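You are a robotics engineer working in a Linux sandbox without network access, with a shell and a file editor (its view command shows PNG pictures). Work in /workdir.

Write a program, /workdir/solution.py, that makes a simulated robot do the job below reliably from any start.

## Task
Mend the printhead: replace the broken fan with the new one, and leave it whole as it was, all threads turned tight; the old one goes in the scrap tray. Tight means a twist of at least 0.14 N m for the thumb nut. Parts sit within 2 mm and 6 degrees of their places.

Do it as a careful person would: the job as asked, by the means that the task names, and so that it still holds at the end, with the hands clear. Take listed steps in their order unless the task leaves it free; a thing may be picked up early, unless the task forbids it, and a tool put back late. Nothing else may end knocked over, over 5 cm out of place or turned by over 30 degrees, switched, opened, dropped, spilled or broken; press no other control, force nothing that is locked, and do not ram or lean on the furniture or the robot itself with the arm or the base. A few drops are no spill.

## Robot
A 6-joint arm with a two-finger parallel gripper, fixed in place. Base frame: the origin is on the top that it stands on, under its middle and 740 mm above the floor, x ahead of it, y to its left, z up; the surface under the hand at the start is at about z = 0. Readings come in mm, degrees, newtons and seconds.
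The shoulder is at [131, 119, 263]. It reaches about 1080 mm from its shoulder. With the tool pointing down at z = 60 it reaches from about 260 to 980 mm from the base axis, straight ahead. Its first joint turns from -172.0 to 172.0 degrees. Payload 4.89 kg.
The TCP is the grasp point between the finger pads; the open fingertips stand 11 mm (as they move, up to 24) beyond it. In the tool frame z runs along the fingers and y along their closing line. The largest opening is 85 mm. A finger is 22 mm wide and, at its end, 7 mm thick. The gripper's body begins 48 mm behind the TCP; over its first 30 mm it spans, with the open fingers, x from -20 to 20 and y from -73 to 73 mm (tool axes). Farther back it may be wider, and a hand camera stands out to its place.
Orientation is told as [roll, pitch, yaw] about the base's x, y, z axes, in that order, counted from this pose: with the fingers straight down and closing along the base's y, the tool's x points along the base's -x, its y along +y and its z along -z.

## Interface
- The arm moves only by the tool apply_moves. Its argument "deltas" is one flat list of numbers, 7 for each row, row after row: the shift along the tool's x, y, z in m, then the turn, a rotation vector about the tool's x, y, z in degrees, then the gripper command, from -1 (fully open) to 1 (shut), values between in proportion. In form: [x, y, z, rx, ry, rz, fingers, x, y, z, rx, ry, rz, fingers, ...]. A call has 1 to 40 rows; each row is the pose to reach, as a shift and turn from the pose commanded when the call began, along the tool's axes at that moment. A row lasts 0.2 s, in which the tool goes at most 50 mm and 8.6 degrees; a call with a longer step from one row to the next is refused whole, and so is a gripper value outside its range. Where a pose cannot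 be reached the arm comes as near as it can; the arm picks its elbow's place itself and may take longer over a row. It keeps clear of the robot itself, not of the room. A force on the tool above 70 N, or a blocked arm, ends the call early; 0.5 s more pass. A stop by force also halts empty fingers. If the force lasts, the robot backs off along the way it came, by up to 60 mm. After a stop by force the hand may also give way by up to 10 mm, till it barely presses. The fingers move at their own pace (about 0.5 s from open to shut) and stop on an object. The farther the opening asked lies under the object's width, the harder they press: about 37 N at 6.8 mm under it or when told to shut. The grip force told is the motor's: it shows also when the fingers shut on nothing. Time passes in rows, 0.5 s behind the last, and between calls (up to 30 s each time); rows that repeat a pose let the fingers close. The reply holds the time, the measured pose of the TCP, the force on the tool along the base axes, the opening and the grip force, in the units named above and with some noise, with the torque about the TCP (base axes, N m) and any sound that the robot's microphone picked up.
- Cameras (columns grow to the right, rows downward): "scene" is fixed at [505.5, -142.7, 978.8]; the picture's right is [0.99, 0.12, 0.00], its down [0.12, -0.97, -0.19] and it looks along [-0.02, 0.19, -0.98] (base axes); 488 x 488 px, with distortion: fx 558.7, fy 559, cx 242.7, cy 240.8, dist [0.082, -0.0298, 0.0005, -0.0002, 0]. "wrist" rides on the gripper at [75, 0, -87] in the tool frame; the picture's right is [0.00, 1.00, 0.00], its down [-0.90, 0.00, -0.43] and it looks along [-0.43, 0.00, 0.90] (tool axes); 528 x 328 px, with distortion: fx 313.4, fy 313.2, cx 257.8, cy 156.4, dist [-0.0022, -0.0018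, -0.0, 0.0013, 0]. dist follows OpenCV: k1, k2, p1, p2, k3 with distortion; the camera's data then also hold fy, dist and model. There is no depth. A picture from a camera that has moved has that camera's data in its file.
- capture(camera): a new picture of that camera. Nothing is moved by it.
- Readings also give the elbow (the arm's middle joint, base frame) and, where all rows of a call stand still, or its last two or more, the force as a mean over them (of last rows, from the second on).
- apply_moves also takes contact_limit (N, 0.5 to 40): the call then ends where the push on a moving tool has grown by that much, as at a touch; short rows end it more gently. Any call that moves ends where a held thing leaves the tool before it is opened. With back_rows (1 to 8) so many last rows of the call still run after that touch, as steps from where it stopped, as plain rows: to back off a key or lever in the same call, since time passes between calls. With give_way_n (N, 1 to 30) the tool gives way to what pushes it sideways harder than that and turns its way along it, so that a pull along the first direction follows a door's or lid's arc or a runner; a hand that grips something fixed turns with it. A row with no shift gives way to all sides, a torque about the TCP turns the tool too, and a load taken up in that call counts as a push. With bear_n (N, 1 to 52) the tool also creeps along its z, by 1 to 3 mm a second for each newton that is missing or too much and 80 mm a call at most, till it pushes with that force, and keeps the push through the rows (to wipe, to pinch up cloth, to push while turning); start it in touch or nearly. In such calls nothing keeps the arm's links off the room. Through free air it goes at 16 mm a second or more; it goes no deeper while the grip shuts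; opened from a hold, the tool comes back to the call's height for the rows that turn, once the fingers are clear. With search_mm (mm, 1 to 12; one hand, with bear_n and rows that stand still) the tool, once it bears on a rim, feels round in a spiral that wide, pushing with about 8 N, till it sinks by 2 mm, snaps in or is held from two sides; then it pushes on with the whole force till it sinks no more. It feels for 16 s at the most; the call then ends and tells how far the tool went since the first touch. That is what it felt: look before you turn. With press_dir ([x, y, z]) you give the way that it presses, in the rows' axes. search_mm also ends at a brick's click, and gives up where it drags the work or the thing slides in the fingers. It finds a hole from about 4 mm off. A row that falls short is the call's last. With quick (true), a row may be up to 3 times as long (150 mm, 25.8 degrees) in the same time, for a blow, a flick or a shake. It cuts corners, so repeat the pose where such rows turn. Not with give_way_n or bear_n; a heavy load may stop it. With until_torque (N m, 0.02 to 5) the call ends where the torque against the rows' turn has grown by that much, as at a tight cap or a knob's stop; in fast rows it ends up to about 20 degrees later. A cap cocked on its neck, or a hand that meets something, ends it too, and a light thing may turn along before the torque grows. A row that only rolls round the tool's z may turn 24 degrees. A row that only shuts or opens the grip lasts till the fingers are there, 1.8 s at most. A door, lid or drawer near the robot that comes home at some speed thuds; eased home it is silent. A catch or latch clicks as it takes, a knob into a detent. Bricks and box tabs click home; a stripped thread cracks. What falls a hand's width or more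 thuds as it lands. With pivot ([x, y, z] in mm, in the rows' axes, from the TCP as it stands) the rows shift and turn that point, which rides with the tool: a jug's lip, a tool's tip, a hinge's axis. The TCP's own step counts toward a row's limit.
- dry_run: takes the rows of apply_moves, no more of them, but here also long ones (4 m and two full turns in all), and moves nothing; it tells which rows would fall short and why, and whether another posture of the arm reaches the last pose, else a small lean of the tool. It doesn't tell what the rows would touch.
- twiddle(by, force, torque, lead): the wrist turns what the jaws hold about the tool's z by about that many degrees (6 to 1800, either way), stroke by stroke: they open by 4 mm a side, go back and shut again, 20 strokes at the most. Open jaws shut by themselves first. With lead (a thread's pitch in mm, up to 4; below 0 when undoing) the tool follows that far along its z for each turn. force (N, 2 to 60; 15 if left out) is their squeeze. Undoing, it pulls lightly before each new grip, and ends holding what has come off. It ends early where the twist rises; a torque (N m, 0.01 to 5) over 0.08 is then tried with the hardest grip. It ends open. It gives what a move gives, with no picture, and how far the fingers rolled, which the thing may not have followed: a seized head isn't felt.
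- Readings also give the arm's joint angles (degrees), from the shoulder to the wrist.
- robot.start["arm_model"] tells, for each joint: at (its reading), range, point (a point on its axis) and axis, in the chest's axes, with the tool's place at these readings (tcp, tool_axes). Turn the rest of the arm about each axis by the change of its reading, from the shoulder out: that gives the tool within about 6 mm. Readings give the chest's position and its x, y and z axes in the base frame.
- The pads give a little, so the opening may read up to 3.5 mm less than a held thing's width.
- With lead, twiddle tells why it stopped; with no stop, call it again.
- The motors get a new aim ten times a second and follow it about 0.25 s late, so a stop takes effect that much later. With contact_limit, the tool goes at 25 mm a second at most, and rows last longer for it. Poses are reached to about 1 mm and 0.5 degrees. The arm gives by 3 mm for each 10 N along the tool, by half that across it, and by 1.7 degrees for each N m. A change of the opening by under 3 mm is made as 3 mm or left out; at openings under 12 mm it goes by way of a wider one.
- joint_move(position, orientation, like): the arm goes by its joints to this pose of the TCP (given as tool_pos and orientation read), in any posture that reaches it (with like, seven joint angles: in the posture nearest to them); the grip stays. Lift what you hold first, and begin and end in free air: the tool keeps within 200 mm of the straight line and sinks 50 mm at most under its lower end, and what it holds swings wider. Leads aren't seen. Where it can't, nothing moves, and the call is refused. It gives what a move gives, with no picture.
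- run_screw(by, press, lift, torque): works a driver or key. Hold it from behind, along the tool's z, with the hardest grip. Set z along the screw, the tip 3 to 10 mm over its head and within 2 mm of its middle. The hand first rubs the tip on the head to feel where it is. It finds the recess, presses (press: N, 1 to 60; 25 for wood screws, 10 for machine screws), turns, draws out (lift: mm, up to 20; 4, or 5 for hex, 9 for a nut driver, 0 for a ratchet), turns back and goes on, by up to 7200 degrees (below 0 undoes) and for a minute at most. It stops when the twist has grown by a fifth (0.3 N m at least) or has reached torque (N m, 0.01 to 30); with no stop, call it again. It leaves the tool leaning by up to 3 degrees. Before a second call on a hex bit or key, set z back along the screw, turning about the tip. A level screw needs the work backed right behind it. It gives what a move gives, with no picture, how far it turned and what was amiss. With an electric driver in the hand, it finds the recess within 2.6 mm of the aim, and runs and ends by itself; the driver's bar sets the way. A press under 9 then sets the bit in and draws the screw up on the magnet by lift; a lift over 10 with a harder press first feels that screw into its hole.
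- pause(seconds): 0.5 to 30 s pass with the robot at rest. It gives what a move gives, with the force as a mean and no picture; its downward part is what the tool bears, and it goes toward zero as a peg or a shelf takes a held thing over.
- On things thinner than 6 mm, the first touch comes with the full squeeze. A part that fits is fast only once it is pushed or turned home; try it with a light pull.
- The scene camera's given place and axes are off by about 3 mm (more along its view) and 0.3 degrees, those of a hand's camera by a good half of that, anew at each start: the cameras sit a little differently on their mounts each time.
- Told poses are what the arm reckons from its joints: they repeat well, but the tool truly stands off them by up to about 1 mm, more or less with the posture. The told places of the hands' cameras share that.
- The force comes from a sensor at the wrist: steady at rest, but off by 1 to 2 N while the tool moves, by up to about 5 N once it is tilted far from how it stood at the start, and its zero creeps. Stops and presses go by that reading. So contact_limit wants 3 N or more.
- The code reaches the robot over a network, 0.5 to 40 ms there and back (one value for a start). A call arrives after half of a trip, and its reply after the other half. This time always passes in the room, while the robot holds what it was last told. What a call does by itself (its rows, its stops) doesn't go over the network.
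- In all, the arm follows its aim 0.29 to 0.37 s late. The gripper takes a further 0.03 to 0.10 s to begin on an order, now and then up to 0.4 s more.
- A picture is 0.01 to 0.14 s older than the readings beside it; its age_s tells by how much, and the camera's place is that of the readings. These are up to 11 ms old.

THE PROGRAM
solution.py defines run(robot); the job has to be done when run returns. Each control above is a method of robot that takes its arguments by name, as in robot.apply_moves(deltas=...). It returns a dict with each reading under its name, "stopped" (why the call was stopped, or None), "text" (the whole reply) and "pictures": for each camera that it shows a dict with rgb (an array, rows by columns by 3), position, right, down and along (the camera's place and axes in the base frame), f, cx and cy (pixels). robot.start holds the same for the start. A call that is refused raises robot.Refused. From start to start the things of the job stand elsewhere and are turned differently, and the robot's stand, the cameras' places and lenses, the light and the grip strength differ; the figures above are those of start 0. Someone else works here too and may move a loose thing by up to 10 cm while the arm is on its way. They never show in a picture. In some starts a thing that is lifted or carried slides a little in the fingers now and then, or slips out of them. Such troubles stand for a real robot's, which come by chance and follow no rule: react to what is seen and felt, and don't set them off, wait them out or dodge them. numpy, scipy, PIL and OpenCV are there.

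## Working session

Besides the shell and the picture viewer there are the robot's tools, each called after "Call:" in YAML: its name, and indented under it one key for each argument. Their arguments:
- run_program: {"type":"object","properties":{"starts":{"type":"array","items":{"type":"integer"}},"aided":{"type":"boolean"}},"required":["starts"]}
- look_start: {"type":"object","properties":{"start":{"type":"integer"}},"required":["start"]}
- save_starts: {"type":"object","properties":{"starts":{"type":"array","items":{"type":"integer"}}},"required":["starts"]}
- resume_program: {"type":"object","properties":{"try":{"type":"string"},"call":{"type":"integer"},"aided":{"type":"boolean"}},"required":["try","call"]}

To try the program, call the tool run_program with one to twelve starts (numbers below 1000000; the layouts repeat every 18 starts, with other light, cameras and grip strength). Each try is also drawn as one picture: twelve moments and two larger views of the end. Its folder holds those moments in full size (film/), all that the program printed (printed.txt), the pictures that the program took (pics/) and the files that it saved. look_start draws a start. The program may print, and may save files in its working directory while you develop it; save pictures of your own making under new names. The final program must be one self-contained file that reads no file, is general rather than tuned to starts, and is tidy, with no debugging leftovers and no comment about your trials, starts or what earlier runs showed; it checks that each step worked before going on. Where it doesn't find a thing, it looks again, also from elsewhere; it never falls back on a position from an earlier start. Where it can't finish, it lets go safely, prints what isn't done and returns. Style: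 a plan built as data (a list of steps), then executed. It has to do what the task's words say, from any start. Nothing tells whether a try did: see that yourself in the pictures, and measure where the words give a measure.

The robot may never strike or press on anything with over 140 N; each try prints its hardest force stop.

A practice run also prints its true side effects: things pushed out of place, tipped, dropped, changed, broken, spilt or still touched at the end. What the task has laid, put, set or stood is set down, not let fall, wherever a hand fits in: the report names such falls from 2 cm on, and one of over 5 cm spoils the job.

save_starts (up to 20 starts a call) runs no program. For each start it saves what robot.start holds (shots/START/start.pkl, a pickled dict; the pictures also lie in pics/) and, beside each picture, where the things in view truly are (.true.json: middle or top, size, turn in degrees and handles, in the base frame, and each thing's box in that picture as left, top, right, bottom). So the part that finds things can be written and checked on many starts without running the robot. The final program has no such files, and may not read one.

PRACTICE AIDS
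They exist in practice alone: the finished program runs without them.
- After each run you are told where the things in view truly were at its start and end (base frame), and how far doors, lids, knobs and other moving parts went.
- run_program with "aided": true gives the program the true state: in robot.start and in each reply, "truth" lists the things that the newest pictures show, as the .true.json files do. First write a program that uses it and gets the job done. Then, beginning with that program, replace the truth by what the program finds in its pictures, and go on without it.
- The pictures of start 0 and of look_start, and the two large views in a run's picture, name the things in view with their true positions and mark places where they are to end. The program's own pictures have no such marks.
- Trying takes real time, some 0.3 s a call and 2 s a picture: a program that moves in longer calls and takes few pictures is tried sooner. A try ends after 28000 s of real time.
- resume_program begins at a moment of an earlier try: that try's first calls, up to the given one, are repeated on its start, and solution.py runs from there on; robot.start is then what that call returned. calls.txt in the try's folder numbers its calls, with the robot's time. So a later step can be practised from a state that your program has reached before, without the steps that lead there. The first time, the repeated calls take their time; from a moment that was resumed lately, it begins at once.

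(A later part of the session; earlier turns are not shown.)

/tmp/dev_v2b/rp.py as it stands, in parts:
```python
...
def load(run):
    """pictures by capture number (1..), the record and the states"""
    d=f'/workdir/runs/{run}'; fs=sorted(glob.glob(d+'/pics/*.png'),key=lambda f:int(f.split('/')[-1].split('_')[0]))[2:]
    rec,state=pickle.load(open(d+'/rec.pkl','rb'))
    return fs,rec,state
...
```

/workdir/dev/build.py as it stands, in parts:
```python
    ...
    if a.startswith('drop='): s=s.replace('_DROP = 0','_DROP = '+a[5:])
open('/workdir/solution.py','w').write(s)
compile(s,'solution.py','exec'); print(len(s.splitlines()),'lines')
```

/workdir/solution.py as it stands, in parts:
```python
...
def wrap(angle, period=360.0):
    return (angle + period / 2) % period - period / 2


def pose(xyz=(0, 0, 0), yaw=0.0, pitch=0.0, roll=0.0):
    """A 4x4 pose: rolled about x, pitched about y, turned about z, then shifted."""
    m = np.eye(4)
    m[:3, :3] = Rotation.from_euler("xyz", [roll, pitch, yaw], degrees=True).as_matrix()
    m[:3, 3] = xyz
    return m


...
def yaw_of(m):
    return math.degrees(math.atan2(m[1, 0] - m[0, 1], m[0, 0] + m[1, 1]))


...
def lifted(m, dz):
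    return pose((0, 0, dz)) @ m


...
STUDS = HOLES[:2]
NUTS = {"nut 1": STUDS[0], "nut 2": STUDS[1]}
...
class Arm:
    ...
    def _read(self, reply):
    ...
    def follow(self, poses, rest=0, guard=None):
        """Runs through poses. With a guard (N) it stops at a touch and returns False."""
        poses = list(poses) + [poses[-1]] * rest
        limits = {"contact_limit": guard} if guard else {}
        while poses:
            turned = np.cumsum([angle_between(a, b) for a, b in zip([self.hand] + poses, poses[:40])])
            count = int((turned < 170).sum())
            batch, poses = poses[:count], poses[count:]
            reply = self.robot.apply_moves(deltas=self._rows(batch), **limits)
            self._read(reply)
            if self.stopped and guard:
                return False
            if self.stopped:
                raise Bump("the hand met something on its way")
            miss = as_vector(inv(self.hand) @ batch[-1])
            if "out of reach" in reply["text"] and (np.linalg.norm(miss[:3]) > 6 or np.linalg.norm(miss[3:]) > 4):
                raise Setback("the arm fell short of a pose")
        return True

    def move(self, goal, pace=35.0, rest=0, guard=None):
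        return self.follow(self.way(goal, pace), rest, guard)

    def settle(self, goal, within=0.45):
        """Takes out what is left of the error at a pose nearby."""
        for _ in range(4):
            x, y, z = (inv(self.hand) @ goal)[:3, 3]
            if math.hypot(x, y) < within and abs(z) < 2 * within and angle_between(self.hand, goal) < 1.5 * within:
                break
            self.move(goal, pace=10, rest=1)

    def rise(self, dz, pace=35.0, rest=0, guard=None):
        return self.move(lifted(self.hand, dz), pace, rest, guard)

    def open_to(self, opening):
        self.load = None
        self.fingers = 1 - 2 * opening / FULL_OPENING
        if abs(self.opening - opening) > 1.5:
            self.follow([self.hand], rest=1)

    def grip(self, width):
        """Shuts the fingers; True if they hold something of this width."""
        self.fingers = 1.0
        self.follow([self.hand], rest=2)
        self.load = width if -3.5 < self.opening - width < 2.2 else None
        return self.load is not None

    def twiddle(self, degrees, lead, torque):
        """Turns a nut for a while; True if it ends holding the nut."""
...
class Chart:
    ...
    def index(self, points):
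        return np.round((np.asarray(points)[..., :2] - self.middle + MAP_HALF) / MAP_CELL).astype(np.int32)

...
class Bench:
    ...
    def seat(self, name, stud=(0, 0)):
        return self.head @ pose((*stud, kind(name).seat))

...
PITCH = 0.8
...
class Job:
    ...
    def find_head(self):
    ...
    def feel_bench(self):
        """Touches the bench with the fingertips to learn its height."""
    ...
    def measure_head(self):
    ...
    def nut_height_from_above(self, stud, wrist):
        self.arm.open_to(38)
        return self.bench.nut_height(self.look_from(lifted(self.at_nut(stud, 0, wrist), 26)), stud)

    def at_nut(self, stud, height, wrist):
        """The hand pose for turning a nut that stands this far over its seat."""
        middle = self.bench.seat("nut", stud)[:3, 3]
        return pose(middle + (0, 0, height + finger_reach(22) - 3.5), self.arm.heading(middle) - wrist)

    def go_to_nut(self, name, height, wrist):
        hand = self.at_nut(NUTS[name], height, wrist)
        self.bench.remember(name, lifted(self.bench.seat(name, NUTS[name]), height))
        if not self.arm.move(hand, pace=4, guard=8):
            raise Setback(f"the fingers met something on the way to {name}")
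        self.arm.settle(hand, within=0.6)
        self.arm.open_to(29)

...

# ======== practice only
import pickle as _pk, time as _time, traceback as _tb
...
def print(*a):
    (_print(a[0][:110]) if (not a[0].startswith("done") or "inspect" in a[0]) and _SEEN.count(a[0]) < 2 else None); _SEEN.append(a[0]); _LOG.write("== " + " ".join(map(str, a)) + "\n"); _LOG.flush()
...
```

Call:
run_program:
  starts: [43,48,49,50,51,52,53,54,55,56,57,58]

```text
start 43: the program ran to its end; ended at 964 s after 359 calls; force stops 0; side effects: none; picture: runs/024_start43/film.png
truly, at the start (base frame, mm): new fan middle [546.0, -333.0, 8.0], turned 45.0 degrees; fan duct middle [495.0, -240.0, 68.0], turned -45.0 degrees; fan guard middle [488.0, -233.0, 79.0], turned -45.0 degrees; thumb nut middle [516.0, -233.0, 91.0], turned -45.0 degrees; thumb nut middle [460.0, -233.0, 91.0], turned -45.0 degrees; broken fan middle [488.0, -233.0, 54.0], turned -45.0 degrees; scrap tray top [675.0, -414.0, 4.0], turned -45.0 degrees; leaflet middle [714.0, -145.0, 133.0], turned -49.0 degrees; scrap tray middle [675.0, -414.0, 15.0], turned -45.0 degrees
truly, at the end (base frame, mm): new fan middle [488.0, -234.0, 53.0], turned 45.0 degrees; fan duct middle [494.0, -240.0, 68.0], turned -45.0 degrees; fan guard middle [488.0, -233.0, 79.0], turned -45.0 degrees; thumb nut middle [516.0, -233.0, 91.0], turned 65.0 degrees; thumb nut middle [460.0, -233.0, 91.0], turned 1.0 degrees; broken fan middle [675.0, -414.0, 12.0], turned -45.0 degrees; scrap tray top [675.0, -414.0, 4.0], turned -45.0 degrees; leaflet middle [714.0, -145.0, 133.0], turned -49.0 degrees; scrap tray middle [675.0, -414.0, 15.0], turned -45.0 degrees
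done: inspect the printhead

start 48: the program ran to its end; ended at 1078 s after 440 calls; force stops 0; side effects: none; picture: runs/024_start48/film.png
truly, at the start (base frame, mm): new fan middle [67.0, 725.0, 8.0], turned -50.0 degrees; fan duct middle [180.0, 780.0, 68.0], turned -90.0 degrees; fan guard middle [180.0, 790.0, 79.0], turned -90.0 degrees; thumb nut middle [200.0, 770.0, 91.0], turned -90.0 degrees; thumb nut middle [160.0, 810.0, 91.0], turned -90.0 degrees; broken fan middle [180.0, 790.0, 54.0], turned -90.0 degrees; scrap tray top [185.0, 530.0, 4.0], turned -90.0 degrees; scrap tray middle [185.0, 530.0, 15.0], turned -90.0 degrees
truly, at the end (base frame, mm): new fan middle [180.0, 790.0, 53.0], turned 0.0 degrees; fan duct middle [180.0, 781.0, 68.0], turned -90.0 degrees; fan guard middle [180.0, 790.0, 79.0], turned -90.0 degrees; thumb nut middle [200.0, 770.0, 91.0], turned -52.0 degrees; thumb nut middle [160.0, 810.0, 91.0], turned -8.0 degrees; broken fan middle [184.0, 530.0, 12.0], turned -90.0 degrees; scrap tray top [185.0, 530.0, 4.0], turned -90.0 degrees; leaflet middle [475.0, 788.0, 133.0], turned -93.0 degrees; scrap tray middle [185.0, 530.0, 15.0], turned -90.0 degrees
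tighten the second nut: the part slipped out of the fingers
tighten the second nut: the nut 2 is not where it was
done: inspect the printhead

start 49: the program ran to its end; ended at 996 s after 352 calls; force stops 0; side effects: none; picture: runs/024_start49/film.png
truly, at the start (base frame, mm): new fan middle [37.0, 780.0, 8.0], turned -125.0 degrees; fan duct middle [180.0, 780.0, 68.0], turned -90.0 degrees; fan guard middle [180.0, 790.0, 79.0], turned -90.0 degrees; thumb nut middle [200.0, 770.0, 91.0], turned -90.0 degrees; thumb nut middle [160.0, 810.0, 91.0], turned -90.0 degrees; broken fan middle [180.0, 790.0, 54.0], turned -90.0 degrees; scrap tray top [186.0, 556.0, 4.0], turned 69.0 degrees; scrap tray middle [186.0, 556.0, 15.0], turned 69.0 degrees; leaflet middle [424.0, 803.0, 133.0], turned -87.0 degrees; thing middle [505.0, 330.0, 83.0], turned 90.0 degrees
truly, at the end (base frame, mm): new fan middle [180.0, 790.0, 53.0], turned -90.0 degrees; fan duct middle [180.0, 781.0, 68.0], turned -90.0 degrees; fan guard middle [180.0, 790.0, 79.0], turned -90.0 degrees; thumb nut middle [200.0, 770.0, 91.0], turned -50.0 degrees; thumb nut middle [160.0, 810.0, 91.0], turned 115.0 degrees; broken fan middle [186.0, 557.0, 12.0], turned -111.0 degrees; scrap tray top [186.0, 556.0, 4.0], turned 69.0 degrees; leaflet middle [424.0, 803.0, 133.0], turned -87.0 degrees; scrap tray middle [186.0, 556.0, 15.0], turned 69.0 degrees
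done: inspect the printhead

start 50: the program ran to its end; ended at 1015 s after 393 calls; force stops 0; side effects: none; picture: runs/024_start50/film.png
truly, at the start (base frame, mm): new fan middle [530.0, -29.0, 8.0], turned -150.0 degrees; fan duct middle [470.0, 80.0, 68.0], turned 0.0 degrees; fan guard middle [460.0, 80.0, 79.0], turned 0.0 degrees; thumb nut middle [480.0, 100.0, 91.0], turned 0.0 degrees; thumb nut middle [440.0, 60.0, 91.0], turned 0.0 degrees; broken fan middle [460.0, 80.0, 54.0], turned 0.0 degrees; scrap tray top [720.0, 85.0, 4.0], turned 0.0 degrees; leaflet middle [455.0, 327.0, 133.0], turned 19.0 degrees
truly, at the end (base frame, mm): new fan middle [460.0, 80.0, 53.0], turned -90.0 degrees; fan duct middle [470.0, 80.0, 68.0], turned 0.0 degrees; fan guard middle [460.0, 80.0, 79.0], turned 1.0 degrees; thumb nut middle [480.0, 100.0, 91.0], turned 46.0 degrees; thumb nut middle [440.0, 60.0, 91.0], turned 36.0 degrees; broken fan middle [720.0, 85.0, 12.0], turned 0.0 degrees; scrap tray top [720.0, 85.0, 4.0], turned 0.0 degrees; leaflet middle [455.0, 327.0, 133.0], turned 19.0 degrees; scrap tray middle [720.0, 85.0, 15.0], turned 0.0 degrees
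done: inspect the printhead

start 51: the program ran to its end; ended at 1072 s after 427 calls; force stops 0; side effects: none; picture: runs/024_start51/film.png
truly, at the start (base frame, mm): new fan middle [232.0, 647.0, 8.0], turned 93.0 degrees; fan duct middle [180.0, 780.0, 68.0], turned -90.0 degrees; fan guard middle [180.0, 790.0, 79.0], turned -90.0 degrees; thumb nut middle [200.0, 770.0, 91.0], turned -90.0 degrees; thumb nut middle [160.0, 810.0, 91.0], turned -90.0 degrees; broken fan middle [180.0, 790.0, 54.0], turned -90.0 degrees; scrap tray top [185.0, 530.0, 4.0], turned -90.0 degrees; scrap tray middle [185.0, 530.0, 15.0], turned -90.0 degrees
truly, at the end (base frame, mm): new fan middle [180.0, 790.0, 53.0], turned 90.0 degrees; fan duct middle [180.0, 781.0, 68.0], turned -90.0 degrees; fan guard middle [180.0, 790.0, 79.0], turned -90.0 degrees; thumb nut middle [200.0, 770.0, 91.0], turned -72.0 degrees; thumb nut middle [160.0, 810.0, 91.0], turned 69.0 degrees; broken fan middle [184.0, 531.0, 12.0], turned -90.0 degrees; scrap tray top [185.0, 530.0, 4.0], turned -90.0 degrees; scrap tray middle [185.0, 530.0, 15.0], turned -90.0 degrees; leaflet middle [514.0, 742.0, 133.0], turned -91.0 degrees
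fit the duct: the duct is not where it was
tighten the second nut: the part slipped out of the fingers
done: inspect the printhead

start 52: the program ran to its end; ended at 1032 s after 393 calls; force stops 0; side effects: none; picture: runs/024_start52/film.png
truly, at the start (base frame, mm): new fan middle [443.0, 214.0, 8.0], turned 61.0 degrees; fan duct middle [520.0, 80.0, 68.0], turned 0.0 degrees; fan guard middle [510.0, 80.0, 79.0], turned 0.0 degrees; thumb nut middle [530.0, 100.0, 91.0], turned 0.0 degrees; thumb nut middle [490.0, 60.0, 91.0], turned 0.0 degrees; broken fan middle [510.0, 80.0, 54.0], turned 0.0 degrees; scrap tray top [770.0, 85.0, 4.0], turned 0.0 degrees; leaflet middle [603.0, 388.0, 133.0], turned 0.0 degrees; thing middle [70.0, 374.0, 83.0], turned 180.0 degrees
truly, at the end (base frame, mm): new fan middle [510.0, 79.0, 53.0], turned 0.0 degrees; fan duct middle [519.0, 80.0, 68.0], turned 0.0 degrees; fan guard middle [510.0, 79.0, 79.0], turned 0.0 degrees; thumb nut middle [530.0, 100.0, 91.0], turned 54.0 degrees; thumb nut middle [490.0, 60.0, 91.0], turned 98.0 degrees; broken fan middle [771.0, 84.0, 12.0], turned 0.0 degrees; scrap tray top [770.0, 85.0, 4.0], turned 0.0 degrees; scrap tray middle [770.0, 85.0, 15.0], turned 0.0 degrees; leaflet middle [603.0, 388.0, 133.0], turned 0.0 degrees
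tighten the second nut: the nut 2 is not where it was
done: inspect the printhead

start 53: the program ran to its end; ended at 1010 s after 458 calls; force stops 0; side effects: none; picture: runs/024_start53/film.png
truly, at the start (base frame, mm): new fan middle [96.0, -481.0, 8.0], turned 154.0 degrees; fan duct middle [180.0, -419.0, 68.0], turned -90.0 degrees; fan guard middle [180.0, -410.0, 79.0], turned -90.0 degrees; thumb nut middle [200.0, -430.0, 91.0], turned -90.0 degrees; thumb nut middle [160.0, -390.0, 91.0], turned -90.0 degrees; broken fan middle [180.0, -410.0, 54.0], turned -90.0 degrees; scrap tray top [274.0, -517.0, 4.0], turned 30.0 degrees; leaflet middle [495.0, -481.0, 133.0], turned -92.0 degrees; scrap tray middle [274.0, -517.0, 15.0], turned 30.0 degrees
truly, at the end (base frame, mm): new fan middle [180.0, -410.0, 53.0], turned -180.0 degrees; fan duct middle [180.0, -420.0, 68.0], turned -90.0 degrees; fan guard middle [180.0, -410.0, 79.0], turned -90.0 degrees; thumb nut middle [200.0, -430.0, 91.0], turned 42.0 degrees; thumb nut middle [160.0, -390.0, 91.0], turned -68.0 degrees; broken fan middle [274.0, -517.0, 12.0], turned -150.0 degrees; scrap tray top [274.0, -517.0, 4.0], turned 30.0 degrees; scrap tray middle [274.0, -517.0, 15.0], turned 30.0 degrees; leaflet middle [495.0, -481.0, 133.0], turned -92.0 degrees
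done: inspect the printhead

start 54: the program ran to its end; ended at 970 s after 383 calls; force stops 0; side effects: none; picture: runs/024_start54/film.png
truly, at the start (base frame, mm): new fan middle [582.0, 179.0, 8.0], turned -107.0 degrees; fan duct middle [470.0, 130.0, 68.0], turned 0.0 degrees; fan guard middle [460.0, 130.0, 79.0], turned 0.0 degrees; thumb nut middle [480.0, 150.0, 91.0], turned 0.0 degrees; thumb nut middle [440.0, 110.0, 91.0], turned 0.0 degrees; broken fan middle [460.0, 130.0, 54.0], turned 0.0 degrees; scrap tray top [644.0, 32.0, 4.0], turned 138.0 degrees; leaflet middle [385.0, 369.0, 133.0], turned 9.0 degrees
truly, at the end (base frame, mm): new fan middle [460.0, 129.0, 53.0], turned -90.0 degrees; fan duct middle [470.0, 130.0, 68.0], turned 0.0 degrees; fan guard middle [460.0, 129.0, 79.0], turned 0.0 degrees; thumb nut middle [480.0, 150.0, 91.0], turned 18.0 degrees; thumb nut middle [440.0, 110.0, 91.0], turned 47.0 degrees; broken fan middle [645.0, 31.0, 12.0], turned -42.0 degrees; scrap tray top [644.0, 32.0, 4.0], turned 138.0 degrees; leaflet middle [385.0, 369.0, 133.0], turned 9.0 degrees; scrap tray middle [644.0, 32.0, 15.0], turned 138.0 degrees
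done: inspect the printhead

start 55: the program ran to its end; ended at 978 s after 381 calls; force stops 0; side effects: none; picture: runs/024_start55/film.png
truly, at the start (base frame, mm): new fan middle [373.0, 279.0, 8.0], turned -33.0 degrees; fan duct middle [420.0, 130.0, 68.0], turned 0.0 degrees; fan guard middle [410.0, 130.0, 79.0], turned 0.0 degrees; thumb nut middle [430.0, 150.0, 91.0], turned 0.0 degrees; thumb nut middle [390.0, 110.0, 91.0], turned 0.0 degrees; broken fan middle [410.0, 130.0, 54.0], turned 0.0 degrees; scrap tray top [632.0, 158.0, 4.0], turned 70.0 degrees
truly, at the end (base frame, mm): new fan middle [410.0, 130.0, 53.0], turned 180.0 degrees; fan duct middle [420.0, 130.0, 68.0], turned 0.0 degrees; fan guard middle [410.0, 130.0, 79.0], turned 0.0 degrees; thumb nut middle [430.0, 150.0, 91.0], turned 19.0 degrees; thumb nut middle [390.0, 110.0, 91.0], turned 42.0 degrees; broken fan middle [633.0, 159.0, 12.0], turned 69.0 degrees; scrap tray top [632.0, 158.0, 4.0], turned 70.0 degrees; scrap tray middle [632.0, 158.0, 15.0], turned 70.0 degrees; leaflet middle [482.0, 446.0, 133.0], turned 5.0 degrees
done: inspect the printhead

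start 56: the program ran to its end; ended at 1010 s after 503 calls; force stops 0; side effects: none; picture: runs/024_start56/film.png
truly, at the start (base frame, mm): new fan middle [64.0, -517.0, 8.0], turned -40.0 degrees; fan duct middle [180.0, -470.0, 68.0], turned -90.0 degrees; fan guard middle [180.0, -460.0, 79.0], turned -90.0 degrees; thumb nut middle [200.0, -480.0, 91.0], turned -90.0 degrees; thumb nut middle [160.0, -440.0, 91.0], turned -90.0 degrees; broken fan middle [180.0, -460.0, 54.0], turned -90.0 degrees; scrap tray top [166.0, -688.0, 4.0], turned -6.0 degrees
truly, at the end (base frame, mm): new fan middle [180.0, -460.0, 53.0], turned 0.0 degrees; fan duct middle [180.0, -470.0, 68.0], turned -90.0 degrees; fan guard middle [180.0, -460.0, 79.0], turned -90.0 degrees; thumb nut middle [200.0, -480.0, 91.0], turned -30.0 degrees; thumb nut middle [160.0, -440.0, 91.0], turned -47.0 degrees; broken fan middle [167.0, -689.0, 12.0], turned -6.0 degrees; scrap tray top [166.0, -688.0, 4.0], turned -6.0 degrees; leaflet middle [413.0, -479.0, 133.0], turned -99.0 degrees; scrap tray middle [166.0, -688.0, 15.0], turned -6.0 degrees
done: inspect the printhead

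start 57: the program ran to its end; ended at 1051 s after 390 calls; force stops 0; side effects: none; picture: runs/024_start57/film.png
truly, at the start (base frame, mm): new fan middle [303.0, 674.0, 8.0], turned -111.0 degrees; fan duct middle [180.0, 780.0, 68.0], turned -90.0 degrees; fan guard middle [180.0, 790.0, 79.0], turned -90.0 degrees; thumb nut middle [200.0, 770.0, 91.0], turned -90.0 degrees; thumb nut middle [160.0, 810.0, 91.0], turned -90.0 degrees; broken fan middle [180.0, 790.0, 54.0], turned -90.0 degrees; scrap tray top [108.0, 581.0, 4.0], turned 18.0 degrees; thing middle [505.0, 330.0, 83.0], turned 90.0 degrees
truly, at the end (base frame, mm): new fan middle [180.0, 790.0, 53.0], turned -90.0 degrees; fan duct middle [180.0, 781.0, 68.0], turned -90.0 degrees; fan guard middle [180.0, 790.0, 79.0], turned -90.0 degrees; thumb nut middle [200.0, 770.0, 91.0], turned -57.0 degrees; thumb nut middle [160.0, 810.0, 91.0], turned -3.0 degrees; broken fan middle [107.0, 581.0, 12.0], turned -72.0 degrees; scrap tray top [108.0, 581.0, 4.0], turned 18.0 degrees; scrap tray middle [108.0, 581.0, 15.0], turned 18.0 degrees; leaflet middle [501.0, 841.0, 133.0], turned -80.0 degrees
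tighten the second nut: the nut 2 is not where it was
done: inspect the printhead

start 58: the program ran to its end; ended at 990 s after 415 calls; force stops 0; side effects: none; picture: runs/024_start58/film.png
truly, at the start (base frame, mm): new fan middle [641.0, 158.0, 8.0], turned -104.0 degrees; fan duct middle [520.0, 80.0, 68.0], turned 0.0 degrees; fan guard middle [510.0, 80.0, 79.0], turned 0.0 degrees; thumb nut middle [530.0, 100.0, 91.0], turned 0.0 degrees; thumb nut middle [490.0, 60.0, 91.0], turned 0.0 degrees; broken fan middle [510.0, 80.0, 54.0], turned 0.0 degrees; scrap tray top [722.0, 31.0, 4.0], turned 171.0 degrees; scrap tray middle [722.0, 31.0, 15.0], turned 171.0 degrees
truly, at the end (base frame, mm): new fan middle [510.0, 80.0, 53.0], turned -90.0 degrees; fan duct middle [520.0, 80.0, 68.0], turned 0.0 degrees; fan guard middle [510.0, 80.0, 79.0], turned 0.0 degrees; thumb nut middle [530.0, 100.0, 91.0], turned 14.0 degrees; thumb nut middle [490.0, 60.0, 91.0], turned 9.0 degrees; broken fan middle [723.0, 31.0, 12.0], turned -9.0 degrees; scrap tray top [722.0, 31.0, 4.0], turned 171.0 degrees; leaflet middle [500.0, 333.0, 133.0], turned -1.0 degrees; scrap tray middle [722.0, 31.0, 15.0], turned 171.0 degrees
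done: inspect the printhead
```

```bash
cd /workdir; python3 - <<'E'
import pickle,glob,collections,re
c=collections.Counter()
for d in sorted(glob.glob('runs/02[34]_*')):
    rec,st=pickle.load(open(d+'/rec.pkl','rb'))
    for r in rec:
        if r[0]=='twiddle' and r[1]['by']>0: c[re.sub(r'[\d.]+','N',r[2]['stopped'] or 'None')]+=1; last=r
print(c); print(last[2]['text'][:900])
rec,st=pickle.load(open('runs/024_start58/rec.pkl','rb')); s=st['inspect the printhead']; print(s['call'],s['head'][:3,3])
E
tail -5 runs/024_start58/calls.txt | cut -c1-100; cp solution.py /tmp/sol_logger.py
python3 - <<'E'
s=open('/workdir/solution.py').read().split('# ======== practice only')[0]
s+='''
def note(*a): pass
def run(robot):
    job=Job(robot); arm=job.arm; job.bench.head=pose((HX,HY,HZ))
    def yaws():
        r=robot.capture(camera="wrist"); return [(x["centre"],x["yaw"]) for x in r["truth"] if x["name"]=="thumb nut"]
    for stud in STUDS:
        arm.open_to(36); hand=job.at_nut(stud,0,0); arm.move(lifted(hand,30),rest=1); arm.move(hand,pace=4,guard=8); arm.settle(hand); arm.grip(22)
        print("before",yaws())
        for sign,limit in ((1,0.15),(-1,0.6)):
            T=[]
            for k in range(14):
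                r=robot.apply_moves(deltas=[0,0,0,0,0,sign*0.8,1]*3); arm._read(r); T.append((round(yaw_of(arm.hand),1),r["wrist_torque"][2]))
                if abs(r["wrist_torque"][2])>limit and r["wrist_torque"][2]*sign>0: break
            print(sign,T,yaws())
        arm.open_to(36); arm.rise(30)
'''
import pickle
h=pickle.load(open('/workdir/runs/024_start58/rec.pkl','rb'))[1]['inspect the printhead']['head'][:3,3]
s=s.replace('HX,HY,HZ',','.join(map(str,h)))
open('/workdir/solution.py','w').write(s)
E
```

```text
Counter({'None': 46, 'the twist at the wrist rose to the torque asked for': 46})
t: 983.9
tool_pos: [489.8, 60.1, 111.7]
orientation: [0.0, 0.0, -50.8]
ft_force: [0.1, -0.5, -0.2]
mean force: [0.09, -0.45, -0.18]
wrist_torque: [0.06, -0.03, 0.01]
grip_width: 32.4
finger_force: 0.1
joint angles: [-10.0, 12.6, 0.0, 133.2, 145.7, 90.0, 40.8]
elbow: [152.0, -9.1, 677.8]
chest position: [0.1, -0.0, 263.0]
chest axes: [[1.0, 0.0, 0.0], [0.0, 1.0, 0.0], [0.0, 0.0, 1.0]]
fingers rolled: 1051.0
strokes: 8
stopped: the twist at the wrist rose to the torque asked for
409 [ 5.10507343e+02  7.93654101e+01 -2.99498922e-01]
411 985.5 s dry_run
412 985.5 s dry_run
413 988.3 s apply_moves
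414 988.3 s capture
415 989.8 s apply_moves
```

Call:
resume_program:
  try: "024_start58"
  call: 415
  aided: true

```text
start 58: the program crashed; ended at 990 s after 0 calls; force stops 0; side effects: none; picture: runs/025_start58/film.png
truly, at the start (base frame, mm): new fan middle [641.0, 158.0, 8.0], turned -104.0 degrees; fan duct middle [520.0, 80.0, 68.0], turned 0.0 degrees; fan guard middle [510.0, 80.0, 79.0], turned 0.0 degrees; thumb nut middle [530.0, 100.0, 91.0], turned 0.0 degrees; thumb nut middle [490.0, 60.0, 91.0], turned 0.0 degrees; broken fan middle [510.0, 80.0, 54.0], turned 0.0 degrees; scrap tray top [722.0, 31.0, 4.0], turned 171.0 degrees; scrap tray middle [722.0, 31.0, 15.0], turned 171.0 degrees
truly, at the end (base frame, mm): new fan middle [510.0, 80.0, 53.0], turned -90.0 degrees; fan duct middle [520.0, 80.0, 68.0], turned 0.0 degrees; fan guard middle [510.0, 80.0, 79.0], turned 0.0 degrees; thumb nut middle [530.0, 100.0, 91.0], turned 14.0 degrees; thumb nut middle [490.0, 60.0, 91.0], turned 9.0 degrees; broken fan middle [723.0, 31.0, 12.0], turned -9.0 degrees; scrap tray top [722.0, 31.0, 4.0], turned 171.0 degrees; leaflet middle [500.0, 333.0, 133.0], turned -1.0 degrees; scrap tray middle [722.0, 31.0, 15.0], turned 171.0 degrees
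Traceback (most recent call last):
  File "solution.py", line 1785, in run
    job=Job(robot); arm=job.arm; job.bench.head=pose((510.50734278079426,79.36541011918077,-0.29949892183405374))
  File "solution.py", line 1143, in __init__
    self.arm = Arm(robot)
               ~~~^^^^^^^
  File "solution.py", line 680, in __init__
    self.eye = apply(inv(self.hand), robot.start["pictures"]["wrist"]["position"])
                                     ~~~~~~~~~~~~~~~~~~~~~~~^^^^^^^^^
KeyError: 'wrist'
```

```bash
cd /workdir; sed -i 's/^    job=Job(robot); arm=job.arm/    robot.start["pictures"]=robot.capture(camera="wrist")["pictures"]; job=Job(robot); arm=job.arm/' solution.py
```

```text
(no output)
```

Call:
resume_program:
  try: "024_start58"
  call: 415
  aided: true

```text
start 58: the program ran to its end; ended at 1043 s after 49 calls; force stops 0; side effects: none; picture: runs/026_start58/film.png
truly, at the start (base frame, mm): new fan middle [641.0, 158.0, 8.0], turned -104.0 degrees; fan duct middle [520.0, 80.0, 68.0], turned 0.0 degrees; fan guard middle [510.0, 80.0, 79.0], turned 0.0 degrees; thumb nut middle [530.0, 100.0, 91.0], turned 0.0 degrees; thumb nut middle [490.0, 60.0, 91.0], turned 0.0 degrees; broken fan middle [510.0, 80.0, 54.0], turned 0.0 degrees; scrap tray top [722.0, 31.0, 4.0], turned 171.0 degrees; scrap tray middle [722.0, 31.0, 15.0], turned 171.0 degrees
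truly, at the end (base frame, mm): new fan middle [510.0, 80.0, 53.0], turned -90.0 degrees; fan duct middle [520.0, 80.0, 68.0], turned 0.0 degrees; fan guard middle [510.0, 80.0, 79.0], turned 0.0 degrees; thumb nut middle [530.0, 100.0, 91.0], turned 19.0 degrees; thumb nut middle [490.0, 60.0, 91.0], turned 15.0 degrees; broken fan middle [723.0, 31.0, 12.0], turned -9.0 degrees; scrap tray top [722.0, 31.0, 4.0], turned 171.0 degrees; scrap tray middle [722.0, 31.0, 15.0], turned 171.0 degrees; leaflet middle [500.0, 333.0, 133.0], turned -1.0 degrees
before [([530.0, 100.0, 91.0], 14.0), ([490.0, 60.0, 91.0], 9.0)]
1 [(-4.7, 0.1), (-5.5, 0.16)] [([530.0, 100.0, 91.0], 13.0), ([490.0, 60.0, 91.0], 9.0)]
-1 [(-5.2, -0.09), (-4.3, -0.08), (-3.7, -0.09), (-2.8, -0.08), (-1.9, -0.06), (-1.2, -0.06), (-0.3, -0.01), (0.4, -0.07), (1.4, -0.02), (1.9, -0.02), (2.7, -0.11), (3.7, -0.07), (4.3, -0.06), (5.3, -0.06)] [([530.0, 100.0, 91.0], 19.0), ([490.0, 60.0, 91.0], 9.0)]
before [([530.0, 100.0, 91.0], 19.0), ([490.0, 60.0, 91.0], 9.0)]
1 [(-10.5, 0.18)] [([530.0, 100.0, 91.0], 19.0), ([490.0, 60.0, 91.0], 9.0)]
-1 [(-10.1, 0.01), (-9.1, 0.02), (-8.6, -0.08), (-7.6, 0.01), (-7.0, -0.08), (-6.0, -0.13), (-5.1, -0.15), (-4.6, -0.12), (-3.6, -0.01), (-3.0, -0.08), (-1.9, -0.11), (-1.3, -0.06), (-0.3, -0.01), (0.3, -0.13)] [([530.0, 100.0, 91.0], 19.0), ([490.0, 60.0, 91.0], 15.0)]
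```

```bash
cd /workdir; python3 - <<'E'
s=open('/workdir/solution.py').read()
i=s.index('        print("before",yaws())')
s=s[:i]+'''        k=STUDS.index(stud)
        def step(deg,n):
            T=[]
            for _ in range(n):
                r=robot.apply_moves(deltas=[0,0,0,0,0,deg/2,1,0,0,0,0,0,deg,1]); arm._read(r); T.append(f"{yaw_of(arm.hand):.0f}/{yaws()[k][1]:.0f}/{r['wrist_torque'][2]:.2f}"+("CRACK" if "crack" in r["text"] else ""))
            print(" ".join(T))
        print("before",yaws()[k])
        if k==0: step(1.5,26)
        else: step(-4,12); step(3,24)
        arm.open_to(36); arm.rise(30)
'''
open('/workdir/solution.py','w').write(s)
E
```

```text
(no output)
```

Call:
resume_program:
  try: "024_start58"
  call: 415
  aided: true

```text
start 58: the program ran to its end; ended at 1069 s after 138 calls; force stops 0; side effects: none; picture: runs/027_start58/film.png
truly, at the start (base frame, mm): new fan middle [641.0, 158.0, 8.0], turned -104.0 degrees; fan duct middle [520.0, 80.0, 68.0], turned 0.0 degrees; fan guard middle [510.0, 80.0, 79.0], turned 0.0 degrees; thumb nut middle [530.0, 100.0, 91.0], turned 0.0 degrees; thumb nut middle [490.0, 60.0, 91.0], turned 0.0 degrees; broken fan middle [510.0, 80.0, 54.0], turned 0.0 degrees; scrap tray top [722.0, 31.0, 4.0], turned 171.0 degrees; scrap tray middle [722.0, 31.0, 15.0], turned 171.0 degrees
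truly, at the end (base frame, mm): new fan middle [510.0, 80.0, 53.0], turned -90.0 degrees; fan duct middle [520.0, 80.0, 68.0], turned 0.0 degrees; fan guard middle [510.0, 80.0, 79.0], turned 0.0 degrees; thumb nut middle [530.0, 100.0, 91.0], turned 1.0 degrees; thumb nut middle [490.0, 60.0, 91.0], turned 3.0 degrees; broken fan middle [723.0, 31.0, 12.0], turned -9.0 degrees; scrap tray top [722.0, 31.0, 4.0], turned 171.0 degrees; scrap tray middle [722.0, 31.0, 15.0], turned 171.0 degrees; leaflet middle [500.0, 333.0, 133.0], turned -1.0 degrees
before ([530.0, 100.0, 91.0], 14.0)
-5/13/0.17 -7/13/0.20 -8/12/0.21 -10/12/0.16 -11/11/0.12 -13/11/0.11 -14/11/0.17 -16/10/0.10 -17/10/0.20 -19/10/0.17 -20/9/0.16 -22/9/0.19 -23/9/0.14 -25/8/0.12 -26/8/0.24 -28/7/0.29 -29/6/0.21 -31/5/0.26 -32/4/0.23 -34/4/0.23 -35/3/0.29 -37/2/0.29 -38/2/0.27 -40/1/0.24 -41/1/0.15 -43/1/0.18
before ([490.0, 60.0, 91.0], 9.0)
-6/10/-0.12 -2/11/-0.18 2/15/-0.16 6/19/-0.10 10/22/-0.06 14/27/-0.09 18/31/-0.04 22/35/-0.07 26/38/-0.05 30/43/-0.04 34/47/-0.04 38/51/-0.03
35/48/0.01 33/45/0.06 29/42/0.06 27/39/0.07 23/36/0.07 20/33/0.06 18/31/0.10 14/28/0.07 12/25/0.08 9/22/0.14 6/20/0.17 3/17/0.18 -0/15/0.16 -3/12/0.19 -6/9/0.25 -9/7/0.18 -12/7/0.16 -15/6/0.19 -18/6/0.15 -22/6/0.18 -25/5/0.13 -27/5/0.24 -30/4/0.19 -33/3/0.26
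```

```bash
cd /workdir; python3 - <<'E'
s=open('/tmp/sol_logger.py').read().split('# ======== practice only')[0]
s+='''
def note(*a): pass
def run(robot):
    job=Job(robot); arm=job.arm; b=job.bench
    job.find_head(); job.feel_bench(); job.measure_head()
    def yaw(stud):
        r=robot.capture(camera="wrist"); p=b.seat("nut",stud)[:2,3]
        return round(wrap([x["yaw"] for x in r["truth"] if x["name"]=="thumb nut" and np.hypot(*(x["centre"][:2]-p))<5][0]-yaw_of(b.head)))
    for name,stud in NUTS.items():
        out=[]
        job.nut_height_from_above(stud,75)
        for back in (130,215):
            job.go_to_nut(name,0,75); arm.twiddle(-back,PITCH,0.5); arm.open_to(33)
            job.go_to_nut(name,0.5,-75); ys=[]
            for tq in (0.2,0.2,0.24):
                arm.twiddle(500 if not ys else 100,PITCH,tq); ok="rose" in arm.stopped; arm.open_to(33); ys.append(f"{yaw(stud)}{'' if ok else '?'}")
                job.go_to_nut(name,0,-75)
            out.append(",".join(ys))
        job.go_to_nut(name,0,0); arm.grip(22); f=robot.pause(seconds=0.5)["finger_force"]; T=[]
        for deg in [-6]*12+[2.5]*36:
            r=robot.apply_moves(deltas=[0,0,0,0,0,deg/2,1,0,0,0,0,0,deg,1]); arm._read(r)
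            if deg>0: T.append((yaw(stud),r["wrist_torque"][2]))
        T=np.array(T); keep=(T[:,1]>0.07)&(np.r_[0,np.diff(T[:,0])]<-1.2)
        k,c=np.polyfit(T[keep,0],T[keep,1],1) if keep.sum()>3 else (np.nan,0)
        print(name,out,f"grip {f} yaw at .14: {(0.14-c)/k:.0f} at .2: {(0.2-c)/k:.0f} end {T[-1,0]:.0f} {T[-6:,1].mean():.2f}")
        np.save(name[-1]+".npy",T)
        arm.open_to(36); arm.rise(30)
'''
open('/workdir/solution.py','w').write(s)
E
```

```text
(no output)
```

Call:
run_program:
  starts: [36,37,39,41,42,44,46,47]
  aided: true

```text
start 36: the program ran to its end; ended at 437 s after 328 calls; force stops 0; side effects: none; picture: runs/028_start36/film.png
truly, at the start (base frame, mm): new fan middle [582.0, 179.0, 8.0], turned -107.0 degrees; fan duct middle [470.0, 130.0, 68.0], turned 0.0 degrees; fan guard middle [460.0, 130.0, 79.0], turned 0.0 degrees; thumb nut middle [480.0, 150.0, 91.0], turned 0.0 degrees; thumb nut middle [440.0, 110.0, 91.0], turned 0.0 degrees; broken fan middle [460.0, 130.0, 54.0], turned 0.0 degrees; scrap tray top [644.0, 32.0, 4.0], turned 138.0 degrees; leaflet middle [384.0, 369.0, 133.0], turned 9.0 degrees; scrap tray middle [644.0, 32.0, 15.0], turned 138.0 degrees
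truly, at the end (base frame, mm): new fan middle [582.0, 179.0, 8.0], turned -107.0 degrees; fan duct middle [469.0, 130.0, 68.0], turned 0.0 degrees; fan guard middle [460.0, 130.0, 79.0], turned 0.0 degrees; thumb nut middle [480.0, 150.0, 91.0], turned -31.0 degrees; thumb nut middle [440.0, 110.0, 91.0], turned -32.0 degrees; broken fan middle [460.0, 130.0, 53.0], turned 0.0 degrees; scrap tray top [644.0, 32.0, 4.0], turned 138.0 degrees; scrap tray middle [644.0, 32.0, 15.0], turned 138.0 degrees; leaflet middle [384.0, 369.0, 133.0], turned 9.0 degrees
nut 1 ['-23,-30,-31', '-18,-29,-31'] grip 37.9 yaw at .14: -14 at .2: -26 end -31 0.18
nut 2 ['-20,-17,-27', '-27,-32,-33'] grip 38.2 yaw at .14: -9 at .2: -22 end -31 0.21

start 37: the program ran to its end; ended at 452 s after 330 calls; force stops 0; side effects: none; picture: runs/028_start37/film.png
truly, at the start (base frame, mm): new fan middle [373.0, 279.0, 8.0], turned -33.0 degrees; fan duct middle [420.0, 130.0, 68.0], turned 0.0 degrees; fan guard middle [410.0, 130.0, 79.0], turned 0.0 degrees; thumb nut middle [430.0, 150.0, 91.0], turned 0.0 degrees; thumb nut middle [390.0, 110.0, 91.0], turned 0.0 degrees; broken fan middle [410.0, 130.0, 54.0], turned 0.0 degrees; scrap tray top [632.0, 158.0, 4.0], turned 70.0 degrees; leaflet middle [482.0, 446.0, 133.0], turned 5.0 degrees; scrap tray middle [632.0, 158.0, 15.0], turned 70.0 degrees
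truly, at the end (base frame, mm): new fan middle [373.0, 279.0, 8.0], turned -33.0 degrees; fan duct middle [420.0, 130.0, 68.0], turned 0.0 degrees; fan guard middle [410.0, 130.0, 79.0], turned 0.0 degrees; thumb nut middle [430.0, 150.0, 91.0], turned -28.0 degrees; thumb nut middle [390.0, 110.0, 91.0], turned -31.0 degrees; broken fan middle [410.0, 130.0, 53.0], turned 0.0 degrees; scrap tray top [632.0, 158.0, 4.0], turned 70.0 degrees; scrap tray middle [632.0, 158.0, 15.0], turned 70.0 degrees; leaflet middle [482.0, 446.0, 133.0], turned 5.0 degrees
nut 1 ['-22,-31,-31', '-19,-29,-31'] grip 35.1 yaw at .14: -19 at .2: -37 end -28 0.15
nut 2 ['-18,-18,-28', '-28,-32,-33'] grip 36.0 yaw at .14: -15 at .2: -32 end -30 0.18

start 39: the program ran to its end; ended at 444 s after 306 calls; force stops 0; side effects: none; picture: runs/028_start39/film.png
truly, at the start (base frame, mm): new fan middle [303.0, 674.0, 8.0], turned -111.0 degrees; fan duct middle [180.0, 781.0, 68.0], turned -90.0 degrees; fan guard middle [180.0, 790.0, 79.0], turned -90.0 degrees; thumb nut middle [200.0, 770.0, 91.0], turned -90.0 degrees; thumb nut middle [160.0, 810.0, 91.0], turned -90.0 degrees; broken fan middle [180.0, 790.0, 54.0], turned -90.0 degrees; scrap tray top [108.0, 581.0, 4.0], turned 18.0 degrees; scrap tray middle [108.0, 581.0, 15.0], turned 18.0 degrees
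truly, at the end (base frame, mm): new fan middle [303.0, 674.0, 8.0], turned -111.0 degrees; fan duct middle [180.0, 781.0, 68.0], turned -90.0 degrees; fan guard middle [180.0, 790.0, 79.0], turned -90.0 degrees; thumb nut middle [200.0, 770.0, 91.0], turned -125.0 degrees; thumb nut middle [160.0, 810.0, 91.0], turned -124.0 degrees; broken fan middle [180.0, 790.0, 53.0], turned -90.0 degrees; scrap tray top [108.0, 581.0, 4.0], turned 18.0 degrees; scrap tray middle [108.0, 581.0, 15.0], turned 18.0 degrees; leaflet middle [501.0, 842.0, 133.0], turned -80.0 degrees
nut 1 ['-30,-30,-30', '-36,-36,-37'] grip 40.1 yaw at .14: -16 at .2: -27 end -35 0.18
nut 2 ['-24,-25,-28', '-35,-35,-36'] grip 40.1 yaw at .14: -15 at .2: -29 end -34 0.18

start 41: the program ran to its end; ended at 460 s after 353 calls; force stops 0; side effects: none; picture: runs/028_start41/film.png
truly, at the start (base frame, mm): new fan middle [165.0, -540.0, 8.0], turned -83.0 degrees; fan duct middle [180.0, -419.0, 68.0], turned -90.0 degrees; fan guard middle [180.0, -410.0, 79.0], turned -90.0 degrees; thumb nut middle [200.0, -430.0, 91.0], turned -90.0 degrees; thumb nut middle [160.0, -390.0, 91.0], turned -90.0 degrees; broken fan middle [180.0, -410.0, 54.0], turned -90.0 degrees; scrap tray top [185.0, -670.0, 4.0], turned -90.0 degrees
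truly, at the end (base frame, mm): new fan middle [165.0, -540.0, 8.0], turned -83.0 degrees; fan duct middle [180.0, -419.0, 68.0], turned -90.0 degrees; fan guard middle [180.0, -410.0, 79.0], turned -90.0 degrees; thumb nut middle [200.0, -430.0, 91.0], turned -123.0 degrees; thumb nut middle [160.0, -390.0, 91.0], turned -123.0 degrees; broken fan middle [180.0, -410.0, 53.0], turned -90.0 degrees; scrap tray top [185.0, -670.0, 4.0], turned -90.0 degrees; scrap tray middle [185.0, -670.0, 15.0], turned -90.0 degrees; leaflet middle [479.0, -449.0, 133.0], turned -84.0 degrees
nut 1 ['-22,-32,-35', '-20,-33,-33'] grip 43.0 yaw at .14: -13 at .2: -26 end -33 0.18
nut 2 ['-25,-34,-35', '-21,-27,-33'] grip 42.9 yaw at .14: -16 at .2: -28 end -33 0.17

start 42: the program ran to its end; ended at 462 s after 330 calls; force stops 0; side effects: none; picture: runs/028_start42/film.png
truly, at the start (base frame, mm): new fan middle [467.0, -314.0, 8.0], turned 53.0 degrees; fan duct middle [353.0, -311.0, 68.0], turned -45.0 degrees; fan guard middle [346.0, -304.0, 79.0], turned -45.0 degrees; thumb nut middle [375.0, -304.0, 91.0], turned -45.0 degrees; thumb nut middle [318.0, -304.0, 91.0], turned -45.0 degrees; broken fan middle [346.0, -304.0, 54.0], turned -45.0 degrees; scrap tray top [433.0, -455.0, 4.0], turned 69.0 degrees
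truly, at the end (base frame, mm): new fan middle [467.0, -314.0, 8.0], turned 53.0 degrees; fan duct middle [353.0, -311.0, 68.0], turned -45.0 degrees; fan guard middle [346.0, -304.0, 79.0], turned -45.0 degrees; thumb nut middle [375.0, -304.0, 91.0], turned -80.0 degrees; thumb nut middle [318.0, -304.0, 91.0], turned -80.0 degrees; broken fan middle [346.0, -304.0, 53.0], turned -45.0 degrees; scrap tray top [433.0, -455.0, 4.0], turned 69.0 degrees; scrap tray middle [433.0, -455.0, 15.0], turned 69.0 degrees; leaflet middle [603.0, -144.0, 133.0], turned -37.0 degrees
nut 1 ['-29,-30,-30', '-36,-37,-37'] grip 40.7 yaw at .14: -15 at .2: -27 end -35 0.23
nut 2 ['-36,-36,-36', '-29,-30,-30'] grip 40.5 yaw at .14: -15 at .2: -29 end -35 0.17

start 44: the program ran to its end; ended at 438 s after 311 calls; force stops 0; side effects: none; picture: runs/028_start44/film.png
truly, at the start (base frame, mm): new fan middle [634.0, 139.0, 8.0], turned -128.0 degrees; fan duct middle [520.0, 80.0, 68.0], turned 0.0 degrees; fan guard middle [510.0, 80.0, 79.0], turned 0.0 degrees; thumb nut middle [530.0, 100.0, 91.0], turned 0.0 degrees; thumb nut middle [490.0, 60.0, 91.0], turned 0.0 degrees; broken fan middle [510.0, 80.0, 54.0], turned 0.0 degrees; scrap tray top [770.0, 85.0, 4.0], turned 0.0 degrees
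truly, at the end (base frame, mm): new fan middle [634.0, 139.0, 8.0], turned -128.0 degrees; fan duct middle [520.0, 80.0, 68.0], turned 0.0 degrees; fan guard middle [510.0, 80.0, 79.0], turned 0.0 degrees; thumb nut middle [530.0, 100.0, 91.0], turned -31.0 degrees; thumb nut middle [490.0, 60.0, 91.0], turned -33.0 degrees; broken fan middle [510.0, 80.0, 53.0], turned 0.0 degrees; scrap tray top [770.0, 85.0, 4.0], turned 0.0 degrees; scrap tray middle [770.0, 85.0, 15.0], turned 0.0 degrees; leaflet middle [600.0, 383.0, 133.0], turned 5.0 degrees
nut 1 ['-20,-18,-26', '-27,-33,-34'] grip 36.8 yaw at .14: -14 at .2: -25 end -31 0.18
nut 2 ['-19,-19,-28', '-28,-21,-25'] grip 37.1 yaw at .14: -17 at .2: -30 end -33 0.22

start 46: the program ran to its end; ended at 437 s after 308 calls; force stops 0; side effects: none; picture: runs/028_start46/film.png
truly, at the start (base frame, mm): new fan middle [197.0, 811.0, 8.0], turned 66.0 degrees; fan duct middle [180.0, 680.0, 68.0], turned -90.0 degrees; fan guard middle [180.0, 690.0, 79.0], turned -90.0 degrees; thumb nut middle [200.0, 670.0, 91.0], turned -90.0 degrees; thumb nut middle [160.0, 710.0, 91.0], turned -90.0 degrees; broken fan middle [180.0, 690.0, 54.0], turned -90.0 degrees; scrap tray top [185.0, 430.0, 4.0], turned -90.0 degrees; leaflet middle [496.0, 594.0, 133.0], turned -82.0 degrees; thing middle [505.0, 230.0, 83.0], turned 90.0 degrees; scrap tray middle [185.0, 430.0, 15.0], turned -90.0 degrees
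truly, at the end (base frame, mm): new fan middle [197.0, 811.0, 8.0], turned 66.0 degrees; fan duct middle [180.0, 681.0, 68.0], turned -90.0 degrees; fan guard middle [180.0, 690.0, 79.0], turned -90.0 degrees; thumb nut middle [200.0, 670.0, 91.0], turned -124.0 degrees; thumb nut middle [160.0, 710.0, 91.0], turned -122.0 degrees; broken fan middle [180.0, 690.0, 53.0], turned -90.0 degrees; scrap tray top [185.0, 430.0, 4.0], turned -90.0 degrees; scrap tray middle [185.0, 430.0, 15.0], turned -90.0 degrees; leaflet middle [496.0, 594.0, 133.0], turned -82.0 degrees
nut 1 ['-32,-31,-31', '-29,-28,-29'] grip 36.7 yaw at .14: -13 at .2: -26 end -34 0.17
nut 2 ['-25,-26,-28', '-28,-28,-28'] grip 36.5 yaw at .14: -14 at .2: -25 end -32 0.19

start 47: the program ran to its end; ended at 455 s after 340 calls; force stops 0; side effects: none; picture: runs/028_start47/film.png
truly, at the start (base frame, mm): new fan middle [312.0, -306.0, 8.0], turned 84.0 degrees; fan duct middle [424.0, -240.0, 68.0], turned -45.0 degrees; fan guard middle [417.0, -233.0, 79.0], turned -45.0 degrees; thumb nut middle [445.0, -233.0, 91.0], turned -45.0 degrees; thumb nut middle [389.0, -233.0, 91.0], turned -45.0 degrees; broken fan middle [417.0, -233.0, 54.0], turned -45.0 degrees; scrap tray top [557.0, -392.0, 4.0], turned -99.0 degrees; leaflet middle [624.0, 21.0, 133.0], turned -52.0 degrees; scrap tray middle [557.0, -392.0, 15.0], turned -99.0 degrees
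truly, at the end (base frame, mm): new fan middle [312.0, -306.0, 8.0], turned 84.0 degrees; fan duct middle [424.0, -240.0, 68.0], turned -45.0 degrees; fan guard middle [417.0, -233.0, 79.0], turned -45.0 degrees; thumb nut middle [445.0, -233.0, 91.0], turned -76.0 degrees; thumb nut middle [389.0, -233.0, 91.0], turned -78.0 degrees; broken fan middle [417.0, -233.0, 53.0], turned -45.0 degrees; scrap tray top [557.0, -392.0, 4.0], turned -99.0 degrees; scrap tray middle [557.0, -392.0, 15.0], turned -99.0 degrees; leaflet middle [624.0, 21.0, 133.0], turned -52.0 degrees
nut 1 ['-25,-33,-34', '-17,-19,-26'] grip 38.9 yaw at .14: -9 at .2: -24 end -31 0.20
nut 2 ['-18,-20,-28', '-29,-23,-28'] grip 39.2 yaw at .14: -10 at .2: -30 end -33 0.25
```

```bash
cd /workdir; python3 - <<'E'
s=open('/workdir/solution.py').read()
s=s.replace('for back in (130,215):','for back in (130,215,170,100):').replace('(0.2,0.2,0.24)','(0.2,0.26)+(0.32,)*(back==100)').replace("ok=\"rose\" in arm.stopped;","ok=\"rose\" in arm.stopped; ok or print(arm.stopped[:60]);")
i=s.index('        job.go_to_nut(name,0,0); arm.grip(22)')
s=s[:i]+'        print(name,out); arm.rise(30)\n'
s=s.replace('''        self._read(reply)
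        holding = reply''','''        self._read(reply)
        if "crack" in reply["text"]: print("CRACK",torque)
        holding = reply''')
open('/workdir/solution.py','w').write(s)
E
```

```text
(no output)
```

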